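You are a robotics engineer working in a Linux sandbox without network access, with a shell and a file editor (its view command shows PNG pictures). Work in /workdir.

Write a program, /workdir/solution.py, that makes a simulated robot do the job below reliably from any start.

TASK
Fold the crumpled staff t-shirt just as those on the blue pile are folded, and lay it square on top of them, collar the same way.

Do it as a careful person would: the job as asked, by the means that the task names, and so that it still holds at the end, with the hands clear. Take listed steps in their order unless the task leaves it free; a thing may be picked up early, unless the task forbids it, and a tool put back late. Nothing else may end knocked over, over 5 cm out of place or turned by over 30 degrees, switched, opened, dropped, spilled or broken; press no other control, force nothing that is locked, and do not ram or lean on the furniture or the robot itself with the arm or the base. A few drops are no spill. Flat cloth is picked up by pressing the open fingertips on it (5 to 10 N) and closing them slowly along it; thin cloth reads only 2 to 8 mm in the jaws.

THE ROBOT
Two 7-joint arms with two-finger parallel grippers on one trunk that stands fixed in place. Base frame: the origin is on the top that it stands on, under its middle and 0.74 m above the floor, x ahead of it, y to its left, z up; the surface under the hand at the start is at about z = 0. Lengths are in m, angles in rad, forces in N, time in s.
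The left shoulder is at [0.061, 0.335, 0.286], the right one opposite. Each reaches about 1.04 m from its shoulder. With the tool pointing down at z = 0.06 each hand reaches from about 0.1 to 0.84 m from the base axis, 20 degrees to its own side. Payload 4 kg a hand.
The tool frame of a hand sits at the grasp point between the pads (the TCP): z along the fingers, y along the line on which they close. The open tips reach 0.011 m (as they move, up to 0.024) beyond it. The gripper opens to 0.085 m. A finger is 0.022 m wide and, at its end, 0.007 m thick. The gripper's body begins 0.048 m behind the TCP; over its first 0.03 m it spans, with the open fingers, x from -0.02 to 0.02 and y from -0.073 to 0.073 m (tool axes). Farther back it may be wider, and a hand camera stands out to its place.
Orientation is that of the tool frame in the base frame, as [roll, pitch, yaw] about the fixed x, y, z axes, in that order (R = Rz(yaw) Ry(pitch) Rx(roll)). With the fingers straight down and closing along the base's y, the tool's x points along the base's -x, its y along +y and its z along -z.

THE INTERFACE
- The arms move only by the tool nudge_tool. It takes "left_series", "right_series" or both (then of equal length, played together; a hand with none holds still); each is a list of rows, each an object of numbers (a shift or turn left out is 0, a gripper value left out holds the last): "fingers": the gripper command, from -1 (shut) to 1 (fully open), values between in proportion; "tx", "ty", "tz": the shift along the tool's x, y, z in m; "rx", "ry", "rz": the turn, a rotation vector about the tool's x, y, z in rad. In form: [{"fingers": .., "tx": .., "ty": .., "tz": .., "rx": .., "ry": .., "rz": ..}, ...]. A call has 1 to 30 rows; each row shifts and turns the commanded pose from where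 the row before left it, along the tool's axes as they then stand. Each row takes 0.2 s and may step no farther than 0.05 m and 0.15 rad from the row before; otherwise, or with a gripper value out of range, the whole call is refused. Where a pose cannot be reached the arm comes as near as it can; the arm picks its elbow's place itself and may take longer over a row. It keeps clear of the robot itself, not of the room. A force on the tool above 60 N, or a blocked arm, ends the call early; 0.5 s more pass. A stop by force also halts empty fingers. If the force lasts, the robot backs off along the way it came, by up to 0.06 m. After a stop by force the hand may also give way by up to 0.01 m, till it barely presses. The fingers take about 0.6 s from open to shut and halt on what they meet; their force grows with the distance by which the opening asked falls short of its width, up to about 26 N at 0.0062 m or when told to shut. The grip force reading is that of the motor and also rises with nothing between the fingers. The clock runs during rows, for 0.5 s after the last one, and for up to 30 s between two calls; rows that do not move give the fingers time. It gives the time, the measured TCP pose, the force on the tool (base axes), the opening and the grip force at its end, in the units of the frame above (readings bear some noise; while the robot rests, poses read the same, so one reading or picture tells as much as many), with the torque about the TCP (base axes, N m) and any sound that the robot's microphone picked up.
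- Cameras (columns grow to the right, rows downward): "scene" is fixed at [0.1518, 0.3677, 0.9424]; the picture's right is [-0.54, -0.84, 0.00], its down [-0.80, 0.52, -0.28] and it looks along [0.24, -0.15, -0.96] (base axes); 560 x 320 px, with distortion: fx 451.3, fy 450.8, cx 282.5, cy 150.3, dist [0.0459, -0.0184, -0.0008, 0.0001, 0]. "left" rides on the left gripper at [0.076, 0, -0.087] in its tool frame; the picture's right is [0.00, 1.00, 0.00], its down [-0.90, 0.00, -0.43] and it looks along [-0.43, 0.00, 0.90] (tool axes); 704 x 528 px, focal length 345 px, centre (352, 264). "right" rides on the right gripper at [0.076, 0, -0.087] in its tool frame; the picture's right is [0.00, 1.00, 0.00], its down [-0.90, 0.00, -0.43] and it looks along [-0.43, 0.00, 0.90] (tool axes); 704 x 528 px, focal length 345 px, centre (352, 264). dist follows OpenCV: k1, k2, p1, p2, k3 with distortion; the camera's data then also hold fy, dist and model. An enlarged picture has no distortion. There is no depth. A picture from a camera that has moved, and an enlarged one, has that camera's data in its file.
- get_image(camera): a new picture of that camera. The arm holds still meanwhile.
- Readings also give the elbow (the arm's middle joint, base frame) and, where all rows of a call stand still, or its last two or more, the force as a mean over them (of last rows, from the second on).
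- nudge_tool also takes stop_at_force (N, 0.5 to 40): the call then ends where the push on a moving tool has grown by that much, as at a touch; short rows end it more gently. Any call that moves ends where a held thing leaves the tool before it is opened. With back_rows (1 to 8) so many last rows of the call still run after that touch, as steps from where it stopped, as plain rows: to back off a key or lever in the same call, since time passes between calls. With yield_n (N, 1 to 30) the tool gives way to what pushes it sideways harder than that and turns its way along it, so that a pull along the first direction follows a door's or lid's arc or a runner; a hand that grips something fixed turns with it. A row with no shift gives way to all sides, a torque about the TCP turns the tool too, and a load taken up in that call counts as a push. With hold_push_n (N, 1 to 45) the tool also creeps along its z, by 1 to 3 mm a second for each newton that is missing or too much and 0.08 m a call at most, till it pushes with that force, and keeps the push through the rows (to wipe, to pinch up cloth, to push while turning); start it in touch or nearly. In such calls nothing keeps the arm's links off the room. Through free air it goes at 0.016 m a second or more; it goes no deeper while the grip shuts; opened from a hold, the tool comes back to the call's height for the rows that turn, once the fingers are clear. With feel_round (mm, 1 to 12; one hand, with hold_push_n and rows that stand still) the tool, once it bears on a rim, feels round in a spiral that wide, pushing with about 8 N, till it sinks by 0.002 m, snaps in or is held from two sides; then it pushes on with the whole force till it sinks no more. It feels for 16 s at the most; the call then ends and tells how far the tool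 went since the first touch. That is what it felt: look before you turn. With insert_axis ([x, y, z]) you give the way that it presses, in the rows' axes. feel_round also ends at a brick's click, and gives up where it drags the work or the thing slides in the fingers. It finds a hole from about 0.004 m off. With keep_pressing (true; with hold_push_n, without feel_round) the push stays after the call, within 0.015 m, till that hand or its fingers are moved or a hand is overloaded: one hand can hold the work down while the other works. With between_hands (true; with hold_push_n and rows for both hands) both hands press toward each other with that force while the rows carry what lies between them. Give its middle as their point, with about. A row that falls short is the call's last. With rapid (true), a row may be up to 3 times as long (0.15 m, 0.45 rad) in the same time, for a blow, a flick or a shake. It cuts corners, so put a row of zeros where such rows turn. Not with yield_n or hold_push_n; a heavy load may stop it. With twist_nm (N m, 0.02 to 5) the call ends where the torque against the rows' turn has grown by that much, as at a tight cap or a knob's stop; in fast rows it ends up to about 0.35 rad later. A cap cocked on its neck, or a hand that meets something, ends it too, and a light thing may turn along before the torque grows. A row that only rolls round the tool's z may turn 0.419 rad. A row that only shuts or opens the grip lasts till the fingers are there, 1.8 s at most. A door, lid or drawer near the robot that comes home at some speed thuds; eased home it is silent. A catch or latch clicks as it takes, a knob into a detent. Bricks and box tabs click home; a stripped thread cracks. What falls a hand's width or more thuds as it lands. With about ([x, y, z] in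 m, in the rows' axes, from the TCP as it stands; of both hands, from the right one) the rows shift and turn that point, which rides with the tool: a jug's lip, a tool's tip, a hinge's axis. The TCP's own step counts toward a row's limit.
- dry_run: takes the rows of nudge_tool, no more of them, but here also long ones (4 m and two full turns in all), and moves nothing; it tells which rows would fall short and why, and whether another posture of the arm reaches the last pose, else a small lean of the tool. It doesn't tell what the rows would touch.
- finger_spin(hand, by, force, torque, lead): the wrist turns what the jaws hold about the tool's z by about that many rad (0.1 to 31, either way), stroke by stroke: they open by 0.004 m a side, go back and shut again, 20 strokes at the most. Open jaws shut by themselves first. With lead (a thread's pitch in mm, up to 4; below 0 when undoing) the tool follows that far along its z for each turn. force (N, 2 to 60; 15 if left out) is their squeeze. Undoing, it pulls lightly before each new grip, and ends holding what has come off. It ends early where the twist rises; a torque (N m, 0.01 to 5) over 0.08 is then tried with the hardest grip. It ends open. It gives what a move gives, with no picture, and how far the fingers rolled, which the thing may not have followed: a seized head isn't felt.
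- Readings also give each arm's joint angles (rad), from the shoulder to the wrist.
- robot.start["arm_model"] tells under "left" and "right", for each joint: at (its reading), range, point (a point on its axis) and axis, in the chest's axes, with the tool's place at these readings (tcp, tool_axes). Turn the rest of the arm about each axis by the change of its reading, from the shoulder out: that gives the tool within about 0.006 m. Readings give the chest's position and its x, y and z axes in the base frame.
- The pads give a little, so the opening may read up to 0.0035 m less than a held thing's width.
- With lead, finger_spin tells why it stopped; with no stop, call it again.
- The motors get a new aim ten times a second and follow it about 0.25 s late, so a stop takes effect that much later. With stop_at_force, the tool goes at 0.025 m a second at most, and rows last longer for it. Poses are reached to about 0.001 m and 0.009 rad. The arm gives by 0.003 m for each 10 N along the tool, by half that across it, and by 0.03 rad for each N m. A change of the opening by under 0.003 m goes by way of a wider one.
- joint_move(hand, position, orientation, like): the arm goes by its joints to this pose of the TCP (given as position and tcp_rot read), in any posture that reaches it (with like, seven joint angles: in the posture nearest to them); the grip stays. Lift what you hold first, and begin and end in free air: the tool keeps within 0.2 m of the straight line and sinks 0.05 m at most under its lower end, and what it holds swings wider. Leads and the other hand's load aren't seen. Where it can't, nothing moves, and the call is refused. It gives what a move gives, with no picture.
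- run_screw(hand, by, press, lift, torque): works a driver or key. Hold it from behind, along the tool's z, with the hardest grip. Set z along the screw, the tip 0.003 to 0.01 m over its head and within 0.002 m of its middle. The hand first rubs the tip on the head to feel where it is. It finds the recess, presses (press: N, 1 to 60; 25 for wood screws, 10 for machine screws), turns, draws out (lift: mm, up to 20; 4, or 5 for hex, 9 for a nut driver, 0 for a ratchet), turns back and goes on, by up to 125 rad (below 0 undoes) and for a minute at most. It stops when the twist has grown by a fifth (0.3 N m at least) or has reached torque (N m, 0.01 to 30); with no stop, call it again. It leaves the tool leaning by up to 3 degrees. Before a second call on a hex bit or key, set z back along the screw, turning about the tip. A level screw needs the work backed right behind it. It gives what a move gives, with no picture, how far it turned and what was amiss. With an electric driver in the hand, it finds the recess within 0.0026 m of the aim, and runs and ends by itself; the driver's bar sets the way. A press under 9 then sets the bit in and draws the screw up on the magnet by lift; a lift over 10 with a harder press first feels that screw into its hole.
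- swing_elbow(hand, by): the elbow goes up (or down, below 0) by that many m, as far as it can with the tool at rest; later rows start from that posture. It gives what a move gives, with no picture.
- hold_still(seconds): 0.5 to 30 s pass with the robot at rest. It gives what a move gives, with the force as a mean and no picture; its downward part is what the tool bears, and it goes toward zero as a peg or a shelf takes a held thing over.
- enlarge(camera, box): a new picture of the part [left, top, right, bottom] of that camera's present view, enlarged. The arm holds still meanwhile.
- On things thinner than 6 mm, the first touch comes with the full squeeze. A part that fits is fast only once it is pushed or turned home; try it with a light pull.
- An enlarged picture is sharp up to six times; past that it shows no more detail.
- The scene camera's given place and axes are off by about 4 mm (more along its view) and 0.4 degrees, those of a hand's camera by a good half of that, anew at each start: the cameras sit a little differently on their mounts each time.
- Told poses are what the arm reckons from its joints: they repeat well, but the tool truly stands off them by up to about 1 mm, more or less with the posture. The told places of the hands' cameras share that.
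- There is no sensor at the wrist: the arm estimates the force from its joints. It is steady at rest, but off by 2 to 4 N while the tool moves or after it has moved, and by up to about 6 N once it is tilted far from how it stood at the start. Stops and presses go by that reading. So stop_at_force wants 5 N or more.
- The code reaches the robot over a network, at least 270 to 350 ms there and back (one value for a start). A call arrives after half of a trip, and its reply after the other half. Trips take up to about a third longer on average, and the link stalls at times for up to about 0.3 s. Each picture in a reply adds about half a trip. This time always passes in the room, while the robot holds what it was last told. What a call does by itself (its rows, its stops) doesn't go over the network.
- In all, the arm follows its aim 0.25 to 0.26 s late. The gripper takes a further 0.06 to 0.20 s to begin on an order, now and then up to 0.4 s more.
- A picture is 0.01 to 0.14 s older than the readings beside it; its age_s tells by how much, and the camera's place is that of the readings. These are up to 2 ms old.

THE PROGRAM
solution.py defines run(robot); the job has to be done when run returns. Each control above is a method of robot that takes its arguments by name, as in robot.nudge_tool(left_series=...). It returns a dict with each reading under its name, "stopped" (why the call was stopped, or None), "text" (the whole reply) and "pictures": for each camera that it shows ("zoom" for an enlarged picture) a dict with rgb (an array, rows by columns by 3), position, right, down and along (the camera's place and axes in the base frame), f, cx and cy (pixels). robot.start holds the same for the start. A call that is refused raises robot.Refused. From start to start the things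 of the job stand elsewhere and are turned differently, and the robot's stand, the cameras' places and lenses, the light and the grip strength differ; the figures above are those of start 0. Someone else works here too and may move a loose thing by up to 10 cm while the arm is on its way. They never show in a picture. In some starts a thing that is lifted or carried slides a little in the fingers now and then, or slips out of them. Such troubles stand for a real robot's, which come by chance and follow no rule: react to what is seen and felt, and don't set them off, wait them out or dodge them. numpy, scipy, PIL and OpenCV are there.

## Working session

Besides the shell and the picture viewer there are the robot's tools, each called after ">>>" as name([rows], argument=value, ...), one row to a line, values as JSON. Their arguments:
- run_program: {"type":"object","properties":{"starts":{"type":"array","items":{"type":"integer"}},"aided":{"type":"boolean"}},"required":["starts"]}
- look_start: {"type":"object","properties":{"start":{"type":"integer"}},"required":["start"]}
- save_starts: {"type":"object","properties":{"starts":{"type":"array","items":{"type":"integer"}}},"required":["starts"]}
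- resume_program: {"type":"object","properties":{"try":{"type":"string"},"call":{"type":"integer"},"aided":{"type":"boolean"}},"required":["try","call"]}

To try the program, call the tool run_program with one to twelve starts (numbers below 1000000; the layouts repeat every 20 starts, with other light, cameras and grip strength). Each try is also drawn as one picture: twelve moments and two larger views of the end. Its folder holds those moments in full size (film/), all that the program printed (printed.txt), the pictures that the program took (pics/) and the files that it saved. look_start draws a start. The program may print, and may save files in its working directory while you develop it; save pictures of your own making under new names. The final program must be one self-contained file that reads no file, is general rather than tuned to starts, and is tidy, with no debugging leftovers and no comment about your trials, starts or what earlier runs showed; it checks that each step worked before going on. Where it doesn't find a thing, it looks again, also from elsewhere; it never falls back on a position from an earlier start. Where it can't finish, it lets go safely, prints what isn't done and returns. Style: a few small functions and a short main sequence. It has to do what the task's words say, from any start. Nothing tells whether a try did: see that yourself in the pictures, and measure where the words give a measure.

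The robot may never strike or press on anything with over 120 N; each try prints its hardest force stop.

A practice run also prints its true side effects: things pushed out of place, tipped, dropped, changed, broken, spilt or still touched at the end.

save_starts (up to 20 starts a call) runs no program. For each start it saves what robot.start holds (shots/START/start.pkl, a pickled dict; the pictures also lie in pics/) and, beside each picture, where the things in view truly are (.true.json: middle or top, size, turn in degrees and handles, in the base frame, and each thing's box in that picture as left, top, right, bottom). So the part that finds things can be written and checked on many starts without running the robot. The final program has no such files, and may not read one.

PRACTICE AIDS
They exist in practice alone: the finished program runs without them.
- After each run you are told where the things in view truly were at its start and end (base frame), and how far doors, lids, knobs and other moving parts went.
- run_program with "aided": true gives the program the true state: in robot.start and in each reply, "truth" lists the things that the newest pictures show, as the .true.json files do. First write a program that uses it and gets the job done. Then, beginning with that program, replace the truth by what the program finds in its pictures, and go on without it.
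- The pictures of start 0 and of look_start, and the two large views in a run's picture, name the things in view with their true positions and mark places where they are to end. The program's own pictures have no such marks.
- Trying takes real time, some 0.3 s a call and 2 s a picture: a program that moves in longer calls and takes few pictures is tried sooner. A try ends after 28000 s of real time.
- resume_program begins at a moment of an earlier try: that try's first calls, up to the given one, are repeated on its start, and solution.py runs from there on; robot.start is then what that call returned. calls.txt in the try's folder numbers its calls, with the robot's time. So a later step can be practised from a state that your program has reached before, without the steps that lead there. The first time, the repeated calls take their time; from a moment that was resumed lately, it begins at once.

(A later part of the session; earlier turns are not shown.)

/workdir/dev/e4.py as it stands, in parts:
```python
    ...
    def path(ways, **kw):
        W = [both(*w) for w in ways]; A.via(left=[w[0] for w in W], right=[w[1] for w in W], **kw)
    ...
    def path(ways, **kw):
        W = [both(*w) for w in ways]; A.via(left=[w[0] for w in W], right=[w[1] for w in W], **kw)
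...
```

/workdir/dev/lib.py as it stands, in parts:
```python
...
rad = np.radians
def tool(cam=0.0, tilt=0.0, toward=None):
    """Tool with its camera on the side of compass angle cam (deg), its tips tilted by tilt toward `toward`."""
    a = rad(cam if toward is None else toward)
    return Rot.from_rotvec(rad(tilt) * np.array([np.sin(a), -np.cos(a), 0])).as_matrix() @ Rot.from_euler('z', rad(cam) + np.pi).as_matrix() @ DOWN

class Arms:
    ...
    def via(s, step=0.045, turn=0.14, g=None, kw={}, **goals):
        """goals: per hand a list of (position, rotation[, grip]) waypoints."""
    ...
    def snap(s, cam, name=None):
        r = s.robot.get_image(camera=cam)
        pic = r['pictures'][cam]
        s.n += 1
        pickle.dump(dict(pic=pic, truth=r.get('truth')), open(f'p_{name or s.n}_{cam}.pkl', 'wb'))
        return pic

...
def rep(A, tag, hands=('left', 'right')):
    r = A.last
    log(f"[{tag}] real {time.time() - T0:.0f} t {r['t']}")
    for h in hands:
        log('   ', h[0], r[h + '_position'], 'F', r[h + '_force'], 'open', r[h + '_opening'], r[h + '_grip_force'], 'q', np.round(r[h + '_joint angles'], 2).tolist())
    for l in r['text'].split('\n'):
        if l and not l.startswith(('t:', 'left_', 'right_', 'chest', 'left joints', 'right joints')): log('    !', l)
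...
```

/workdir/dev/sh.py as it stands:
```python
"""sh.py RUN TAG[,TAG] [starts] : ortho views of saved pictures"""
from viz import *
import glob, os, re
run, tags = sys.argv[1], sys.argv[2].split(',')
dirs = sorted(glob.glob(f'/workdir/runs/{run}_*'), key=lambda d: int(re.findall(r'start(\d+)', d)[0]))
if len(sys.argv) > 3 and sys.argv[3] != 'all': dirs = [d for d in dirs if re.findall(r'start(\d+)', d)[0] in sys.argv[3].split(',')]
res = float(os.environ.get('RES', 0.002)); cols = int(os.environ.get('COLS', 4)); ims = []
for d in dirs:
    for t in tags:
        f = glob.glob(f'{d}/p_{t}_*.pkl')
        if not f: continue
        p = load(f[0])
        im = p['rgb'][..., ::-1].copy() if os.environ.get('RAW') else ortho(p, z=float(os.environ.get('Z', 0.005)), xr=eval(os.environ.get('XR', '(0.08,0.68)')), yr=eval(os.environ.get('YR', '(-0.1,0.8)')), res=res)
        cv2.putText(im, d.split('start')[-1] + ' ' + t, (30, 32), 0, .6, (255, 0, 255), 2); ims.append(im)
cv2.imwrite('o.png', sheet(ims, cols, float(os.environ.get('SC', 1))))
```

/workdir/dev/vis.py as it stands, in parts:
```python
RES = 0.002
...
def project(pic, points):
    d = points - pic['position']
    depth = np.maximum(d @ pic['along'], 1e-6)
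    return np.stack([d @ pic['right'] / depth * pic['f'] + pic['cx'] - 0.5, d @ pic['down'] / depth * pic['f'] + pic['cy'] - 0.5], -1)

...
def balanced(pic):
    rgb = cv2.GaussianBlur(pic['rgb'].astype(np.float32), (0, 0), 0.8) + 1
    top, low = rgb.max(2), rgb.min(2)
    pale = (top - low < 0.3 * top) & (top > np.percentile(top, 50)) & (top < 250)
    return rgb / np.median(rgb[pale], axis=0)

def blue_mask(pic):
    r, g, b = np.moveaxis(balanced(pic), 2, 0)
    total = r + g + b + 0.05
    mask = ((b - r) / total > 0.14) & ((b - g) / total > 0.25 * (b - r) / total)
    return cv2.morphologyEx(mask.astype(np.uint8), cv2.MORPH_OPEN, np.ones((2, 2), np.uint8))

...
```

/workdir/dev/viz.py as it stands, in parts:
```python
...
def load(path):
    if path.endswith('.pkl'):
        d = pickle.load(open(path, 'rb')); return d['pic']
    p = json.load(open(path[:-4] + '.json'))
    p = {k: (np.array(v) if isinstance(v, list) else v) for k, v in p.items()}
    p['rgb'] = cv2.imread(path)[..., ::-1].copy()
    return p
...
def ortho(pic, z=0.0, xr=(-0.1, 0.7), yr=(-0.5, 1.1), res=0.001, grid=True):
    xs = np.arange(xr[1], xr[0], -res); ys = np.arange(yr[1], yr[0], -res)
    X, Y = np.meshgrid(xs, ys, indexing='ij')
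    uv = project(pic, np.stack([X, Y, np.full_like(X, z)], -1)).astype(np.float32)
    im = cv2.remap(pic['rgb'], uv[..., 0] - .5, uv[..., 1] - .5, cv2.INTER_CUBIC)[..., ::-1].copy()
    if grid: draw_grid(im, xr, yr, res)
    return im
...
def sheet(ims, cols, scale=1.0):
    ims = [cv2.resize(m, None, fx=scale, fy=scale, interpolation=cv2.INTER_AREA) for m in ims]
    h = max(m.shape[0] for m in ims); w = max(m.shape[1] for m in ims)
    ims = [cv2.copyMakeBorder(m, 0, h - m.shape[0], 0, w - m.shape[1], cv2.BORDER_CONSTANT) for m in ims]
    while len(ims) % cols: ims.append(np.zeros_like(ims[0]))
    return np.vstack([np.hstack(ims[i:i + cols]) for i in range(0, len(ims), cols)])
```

View /workdir/dev/o1.png

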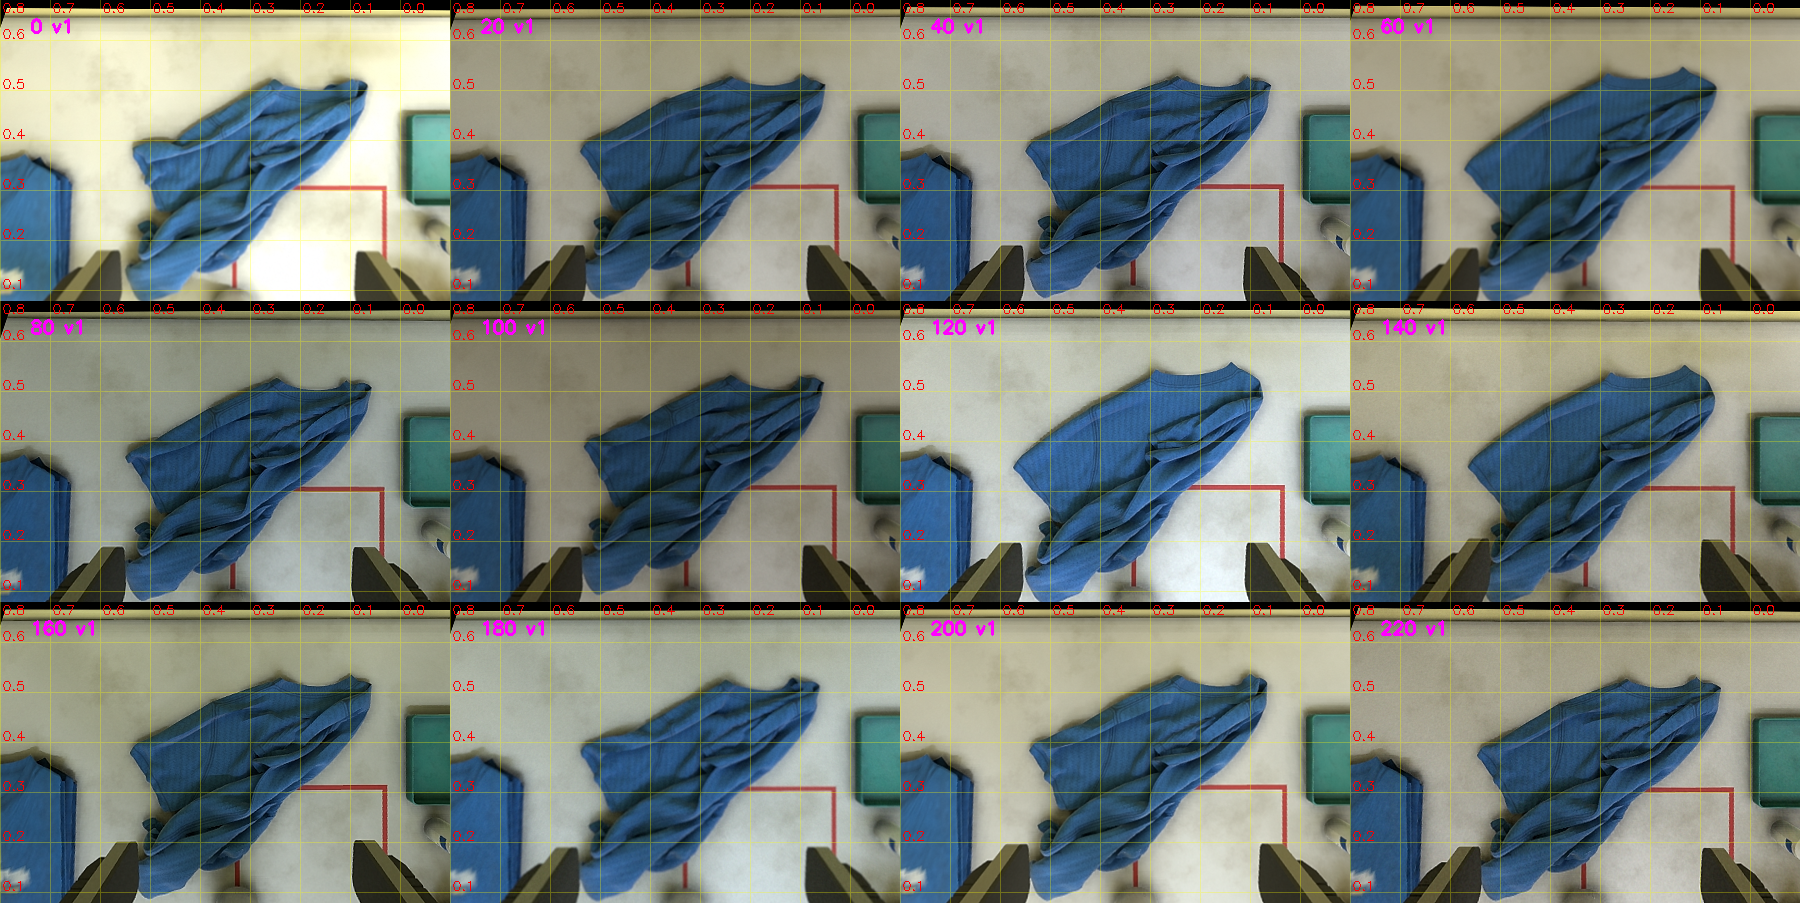

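View /workdir/dev/o.png

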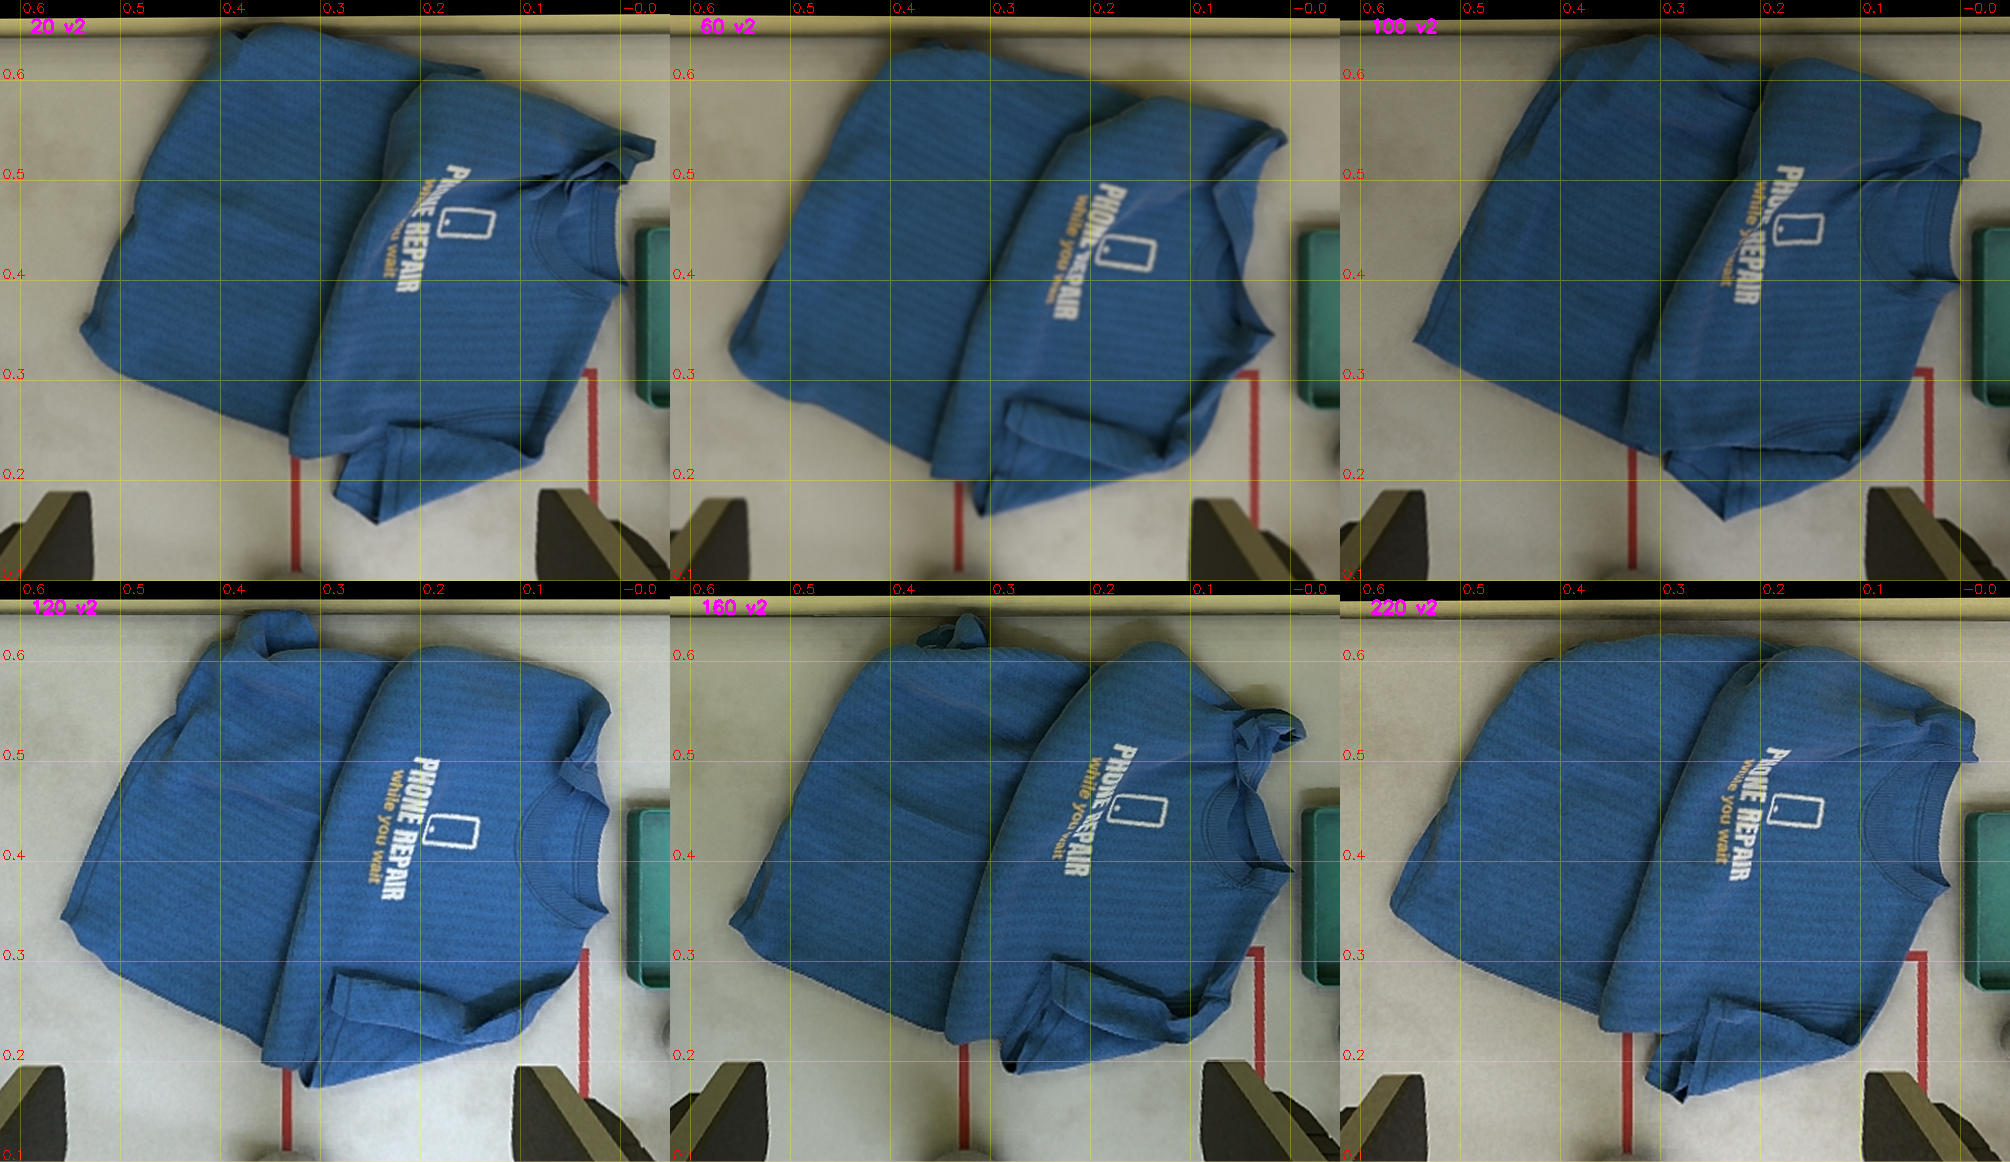

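```bash
cd /workdir/dev; cat > e5.py <<'E'
def run(robot):
    A = Arms(robot)
    A.via(left=[((0.42, 0.55, 0.35), tool(90)), ((0.31, 0.79, 0.30), tool(10, 8))]); rep(A, 'pile')
    A.snap('left', 'pile')
E
cat lib.py vis.py common.py e5.py > ../solution.py; python3 mock.py 0 20 180; cat ../runs/007_start100/calls.txt | cut -c1-150
```

```text
=== start 0
sim time 6
=== start 20
sim time 6
=== start 180
sim time 6
1 7.5 s joint_move
2 16.4 s joint_move
3 16.8 s get_image
4 20.1 s nudge_tool
5 24.1 s nudge_tool
6 27.6 s nudge_tool
7 29.7 s nudge_tool
8 33.3 s nudge_tool
9 33.7 s get_image
10 36.9 s nudge_tool
11 45.8 s nudge_tool
12 51.3 s nudge_tool
13 51.6 s get_image
14 58.2 s nudge_tool
15 61.1 s nudge_tool
16 64.6 s nudge_tool
17 65.1 s get_image
18 68.5 s nudge_tool
19 77.6 s nudge_tool
20 79.3 s nudge_tool
21 83.0 s nudge_tool
22 83.4 s get_image
23 89.0 s nudge_tool
24 92.7 s nudge_tool
25 97.1 s nudge_tool
26 97.5 s get_image
```

>>> run_program(starts=[0,60,100,180,1,2])

```text
start 0: the program ran to its end; ended at 6 s after 2 calls; force stops 0; side effects: none; picture: runs/008_start0/film.png
truly, at the start (base frame, m): crumpled staff t-shirt middle [0.281, 0.432, 0.022], its own corners (two of the hem, then the upper outer ends) [[0.177, 0.532, 0.002], [0.161, 0.4, 0.001], [0.17, 0.547, 0.025], [0.369, 0.436, 0.027]], the middle of its top edge [0.492, 0.52, 0.002], 27% lying open
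truly, at the end (base frame, m): crumpled staff t-shirt middle [0.281, 0.432, 0.022], its own corners (two of the hem, then the upper outer ends) [[0.177, 0.532, 0.002], [0.161, 0.4, 0.001], [0.17, 0.547, 0.025], [0.369, 0.436, 0.027]], the middle of its top edge [0.492, 0.52, 0.002], 27% lying open; folded staff t-shirt middle [0.195, 0.802, 0.029], turned -89.0 degrees; folded staff t-shirt middle [0.201, 0.794, 0.009], turned -91.0 degrees

start 60: the program ran to its end; ended at 6 s after 2 calls; force stops 0; side effects: none; picture: runs/008_start60/film.png
truly, at the start (base frame, m): crumpled staff t-shirt middle [0.281, 0.432, 0.022], its own corners (two of the hem, then the upper outer ends) [[0.177, 0.532, 0.002], [0.161, 0.4, 0.001], [0.17, 0.547, 0.025], [0.369, 0.436, 0.027]], the middle of its top edge [0.492, 0.52, 0.002], 27% lying open; folded staff t-shirt middle [0.195, 0.802, 0.029], turned -89.0 degrees; folded staff t-shirt middle [0.201, 0.794, 0.009], turned -91.0 degrees
truly, at the end (base frame, m): crumpled staff t-shirt middle [0.281, 0.432, 0.022], its own corners (two of the hem, then the upper outer ends) [[0.177, 0.532, 0.002], [0.161, 0.4, 0.001], [0.17, 0.547, 0.025], [0.369, 0.436, 0.027]], the middle of its top edge [0.492, 0.52, 0.002], 27% lying open; folded staff t-shirt middle [0.195, 0.802, 0.029], turned -89.0 degrees; folded staff t-shirt middle [0.201, 0.794, 0.009], turned -91.0 degrees

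start 100: the program ran to its end; ended at 6 s after 2 calls; force stops 0; side effects: none; picture: runs/008_start100/film.png
truly, at the start (base frame, m): crumpled staff t-shirt middle [0.281, 0.432, 0.022], its own corners (two of the hem, then the upper outer ends) [[0.177, 0.532, 0.002], [0.161, 0.4, 0.001], [0.17, 0.547, 0.025], [0.369, 0.436, 0.027]], the middle of its top edge [0.492, 0.52, 0.002], 27% lying open
truly, at the end (base frame, m): crumpled staff t-shirt middle [0.281, 0.432, 0.022], its own corners (two of the hem, then the upper outer ends) [[0.177, 0.532, 0.002], [0.161, 0.4, 0.001], [0.17, 0.547, 0.025], [0.369, 0.436, 0.027]], the middle of its top edge [0.492, 0.52, 0.002], 27% lying open; folded staff t-shirt middle [0.195, 0.802, 0.029], turned -89.0 degrees; folded staff t-shirt middle [0.201, 0.794, 0.009], turned -91.0 degrees

start 180: the program ran to its end; ended at 6 s after 2 calls; force stops 0; side effects: none; picture: runs/008_start180/film.png
truly, at the start (base frame, m): crumpled staff t-shirt middle [0.281, 0.432, 0.022], its own corners (two of the hem, then the upper outer ends) [[0.177, 0.532, 0.002], [0.161, 0.4, 0.001], [0.17, 0.547, 0.025], [0.369, 0.436, 0.027]], the middle of its top edge [0.492, 0.52, 0.002], 27% lying open
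truly, at the end (base frame, m): crumpled staff t-shirt middle [0.281, 0.432, 0.022], its own corners (two of the hem, then the upper outer ends) [[0.177, 0.532, 0.002], [0.161, 0.4, 0.001], [0.17, 0.547, 0.025], [0.369, 0.436, 0.027]], the middle of its top edge [0.492, 0.52, 0.002], 27% lying open; folded staff t-shirt middle [0.195, 0.802, 0.029], turned -89.0 degrees; folded staff t-shirt middle [0.201, 0.794, 0.009], turned -91.0 degrees

start 1: the program ran to its end; ended at 6 s after 2 calls; force stops 0; side effects: none; picture: runs/008_start1/film.png
truly, at the start (base frame, m): crumpled staff t-shirt middle [0.264, 0.473, 0.021], its own corners (two of the hem, then the upper outer ends) [[0.158, 0.571, 0.002], [0.144, 0.439, 0.001], [0.151, 0.586, 0.025], [0.352, 0.479, 0.027]], the middle of its top edge [0.474, 0.565, 0.002], 27% lying open
truly, at the end (base frame, m): crumpled staff t-shirt middle [0.264, 0.473, 0.021], its own corners (two of the hem, then the upper outer ends) [[0.158, 0.571, 0.002], [0.144, 0.439, 0.001], [0.151, 0.586, 0.025], [0.352, 0.479, 0.027]], the middle of its top edge [0.474, 0.565, 0.002], 27% lying open; folded staff t-shirt middle [0.195, 0.802, 0.029], turned -89.0 degrees; folded staff t-shirt middle [0.201, 0.794, 0.009], turned -91.0 degrees

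start 2: the program ran to its end; ended at 6 s after 2 calls; force stops 0; side effects: none; picture: runs/008_start2/film.png
truly, at the start (base frame, m): crumpled staff t-shirt middle [0.243, 0.455, 0.021], its own corners (two of the hem, then the upper outer ends) [[0.15, 0.565, 0.002], [0.12, 0.436, 0.001], [0.145, 0.581, 0.025], [0.331, 0.449, 0.027]], the middle of its top edge [0.462, 0.52, 0.002], 27% lying open
truly, at the end (base frame, m): crumpled staff t-shirt middle [0.243, 0.455, 0.021], its own corners (two of the hem, then the upper outer ends) [[0.15, 0.565, 0.002], [0.12, 0.436, 0.001], [0.145, 0.581, 0.025], [0.331, 0.449, 0.027]], the middle of its top edge [0.462, 0.52, 0.002], 27% lying open; folded staff t-shirt middle [0.195, 0.802, 0.029], turned -89.0 degrees; folded staff t-shirt middle [0.201, 0.794, 0.009], turned -91.0 degrees
```

```bash
cd /workdir/dev; Z=0.039 RES=0.0007 COLS=3 XR='(-0.03,0.42)' YR='(0.6,1.0)' python3 sh.py 008 pile
```

```text
(no output)
```

View /workdir/dev/o.png

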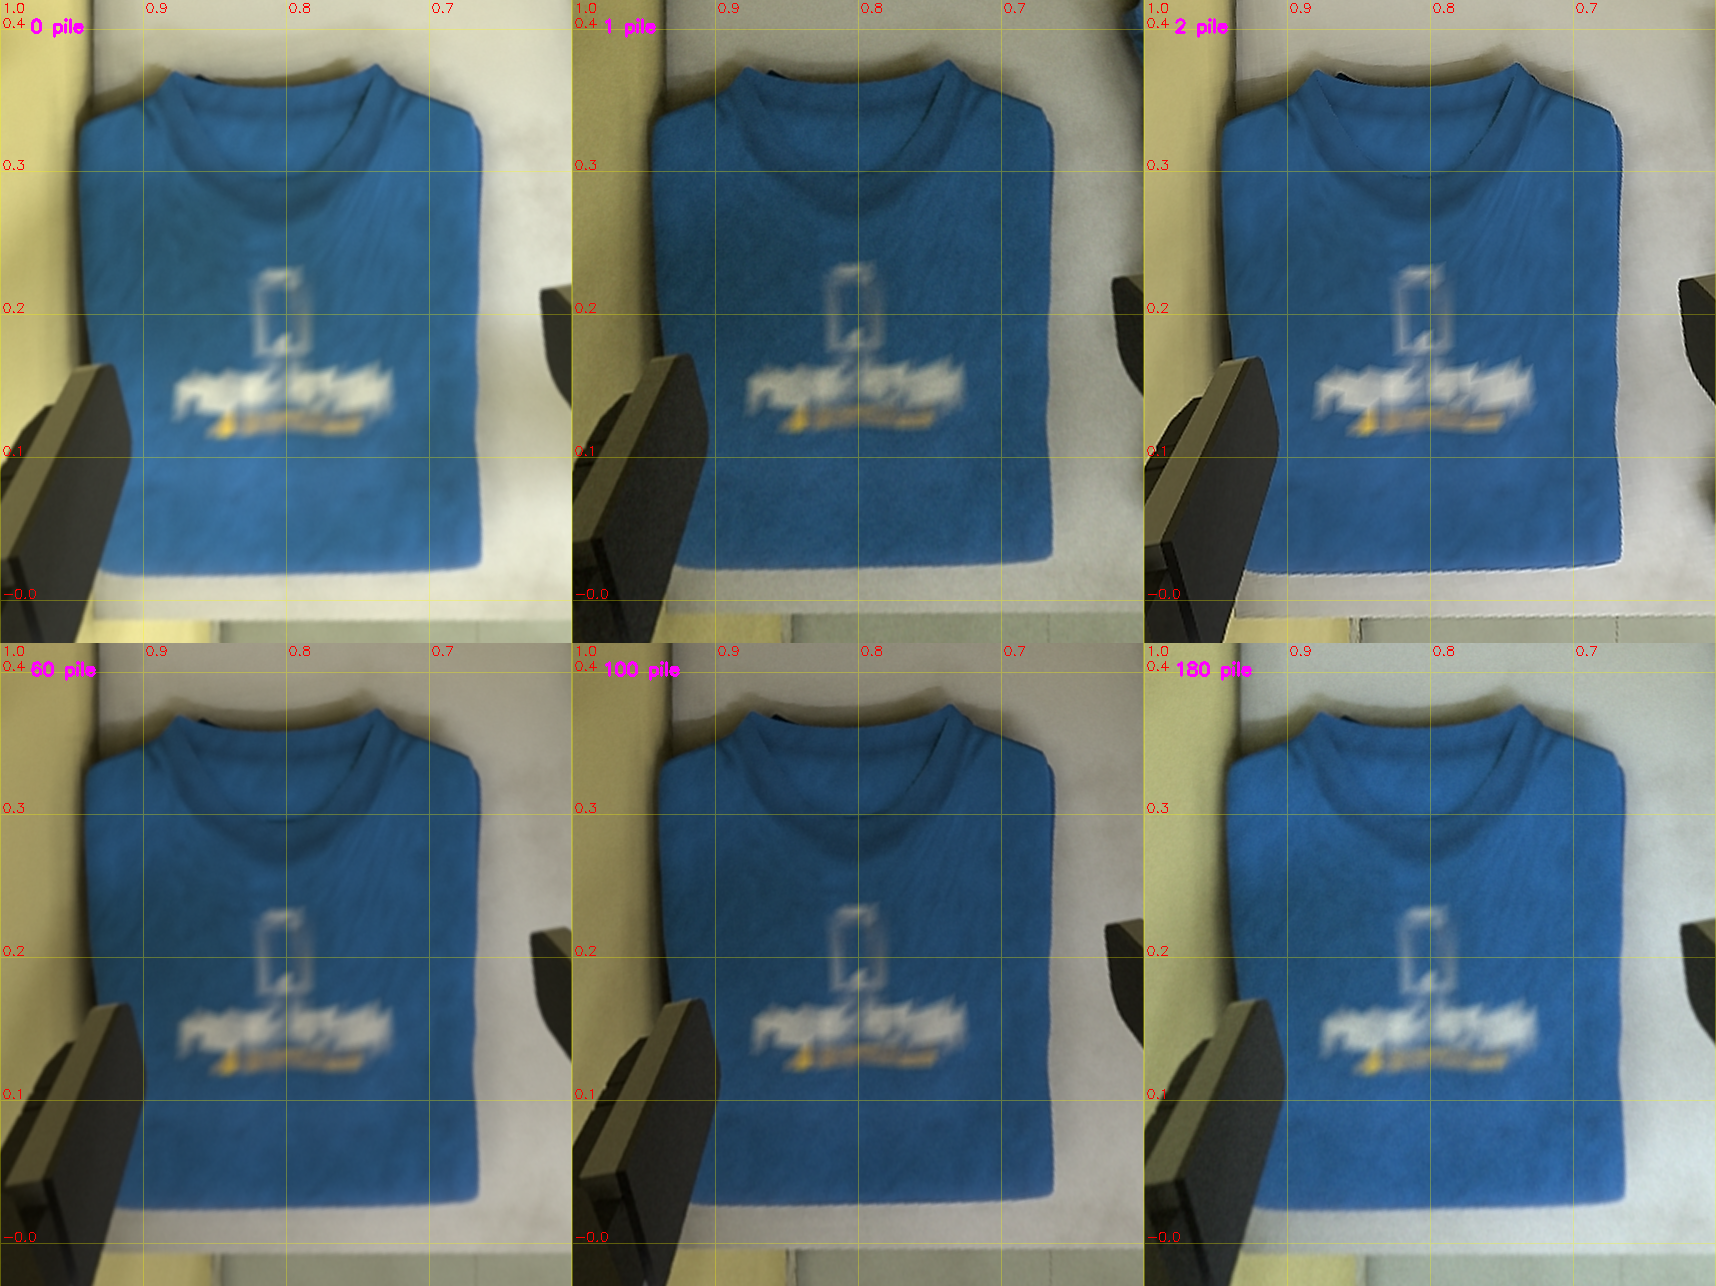

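```bash
cd /workdir/dev; cat >> vis.py <<'E'

def turned(a):
    return np.array([[np.cos(rad(a)), -np.sin(rad(a))], [np.sin(rad(a)), np.cos(rad(a))]])

def ink_map(pic, z, centre, heading, half):
    """How much print lies at each point of a square grid on the plane z, with rows along `heading`."""
    blue = blue_mask(pic)
    cloth = np.zeros_like(blue)
    cv2.drawContours(cloth, cv2.findContours(blue, cv2.RETR_EXTERNAL, cv2.CHAIN_APPROX_NONE)[0], -1, 1, -1)
    r, g, b = np.moveaxis(balanced(pic), 2, 0)
    plain = np.median((r / b)[blue > 0])
    ink = np.clip((r / b - plain - 0.12) / (0.75 - plain), 0, 1) * cv2.erode(cloth, np.ones((7, 7), np.uint8)) * (r > 1.3 * np.median(r[blue > 0]))
    ticks = np.arange(-round(half / RES), round(half / RES) + 1) * RES
    grid = np.stack(np.meshgrid(ticks, ticks, indexing='ij'), -1) @ turned(heading).T + centre
    uv = project(pic, np.dstack([grid, np.full(grid.shape[:2], z)])).astype(np.float32)
    return cv2.GaussianBlur(cv2.remap(ink.astype(np.float32), uv[..., 0], uv[..., 1], cv2.INTER_LINEAR), (0, 0), 2.0)

def find_print(pic, z, pattern, centre, half=0.35):
    """Place and heading of the chest print near `centre`, and how well it matches."""
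    ink = ink_map(pic, z, centre, 0, half)
    mid = (len(pattern) - 1) / 2
    def match(a):
        M = cv2.getRotationMatrix2D((mid, mid), float(a), 1)
        score = cv2.matchTemplate(ink, cv2.warpAffine(pattern, M, pattern.shape), cv2.TM_CCORR)
        at = np.unravel_index(score.argmax(), score.shape)
        return score[at], a, at
    best = max(match(a) for a in range(-180, 180, 6))
    score, a, at = max(match(best[1] + d) for d in np.arange(-4, 4.1, 0.5))
    patch = ink[at[0]:at[0] + len(pattern), at[1]:at[1] + len(pattern)]
    return centre + (np.array(at) + mid - (len(ink) - 1) / 2) * RES, a, score / (np.linalg.norm(patch) * np.linalg.norm(pattern) + 1e-6)
E
cat > tp.py <<'E'
import sys; sys.path.insert(0,'.')
import os; os.chdir('/tmp/mock')
exec(''.join(open('/workdir/dev/'+f).read() for f in ('lib.py','vis.py','common.py')))
import viz, glob
pile=viz.load('/workdir/runs/008_start100/p_pile_left.pkl')
C=np.array([.16,.803])
pat=ink_map(pile,.039,C,1.0,0.1)
ims=[]
for s in (20,40,60,80,100,120,140,160,200,220):
    p=viz.load(f'/workdir/runs/007_start{s}/p_v2_left.pkl')
    t=time.time(); c,a,q=find_print(p,0.012,pat,np.array([.4,.25])); print(s,c.round(3),a,round(q,2),round(time.time()-t,2))
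    xr,yr,res=(0.1,0.68),(-0.05,0.62),0.0015
    im=viz.ortho(p,z=0.005,xr=xr,yr=yr,res=res)
    box=np.array([[.214,.07],[.18,.143],[-.15,.143],[-.15,-.143],[.18,-.143],[.214,-.07]])@turned(a).T+c
    cv2.polylines(im,[np.int32([[(yr[1]-y)/res,(xr[1]-x)/res] for x,y in box])],True,(0,0,255),1)
    ims.append(im)
ims.append(cv2.cvtColor(cv2.resize((pat*255).astype(np.uint8),None,fx=3,fy=3),cv2.COLOR_GRAY2BGR))
ims.append(cv2.cvtColor((ink_map(p,.012,np.array([.4,.25]),0,.35)*255).astype(np.uint8),cv2.COLOR_GRAY2BGR))
cv2.imwrite('/workdir/dev/o.png',viz.sheet(ims,4))
for s in (0,1,2,60,180):
    print(find_print(viz.load(f'/workdir/runs/008_start{s}/p_pile_left.pkl'),.039,pat,C,0.15))
E
python3 tp.py
```

```text
20 [0.452 0.184] -115.5 0.88 0.16
40 [0.464 0.194] -120.5 0.89 0.16
60 [0.43  0.196] -112.0 0.93 0.16
80 [0.452 0.188] -114.0 0.89 0.16
100 [0.448 0.186] -110.5 0.92 0.22
120 [0.436 0.206] -105.0 0.94 0.21
140 [0.44  0.194] -105.5 0.93 0.21
160 [0.452 0.184] -112.5 0.92 0.17
200 [0.444 0.178] -119.0 0.84 0.21
220 [0.452 0.202] -104.5 0.9 0.18
(array([0.154, 0.805]), np.float64(0.0), np.float32(0.9953329))
(array([0.158, 0.805]), np.float64(0.0), np.float32(0.997238))
(array([0.156, 0.807]), np.float64(0.0), np.float32(0.99689806))
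(array([0.158, 0.805]), np.float64(0.0), np.float32(0.9970278))
(array([0.158, 0.805]), np.float64(0.0), np.float32(0.99834824))
```

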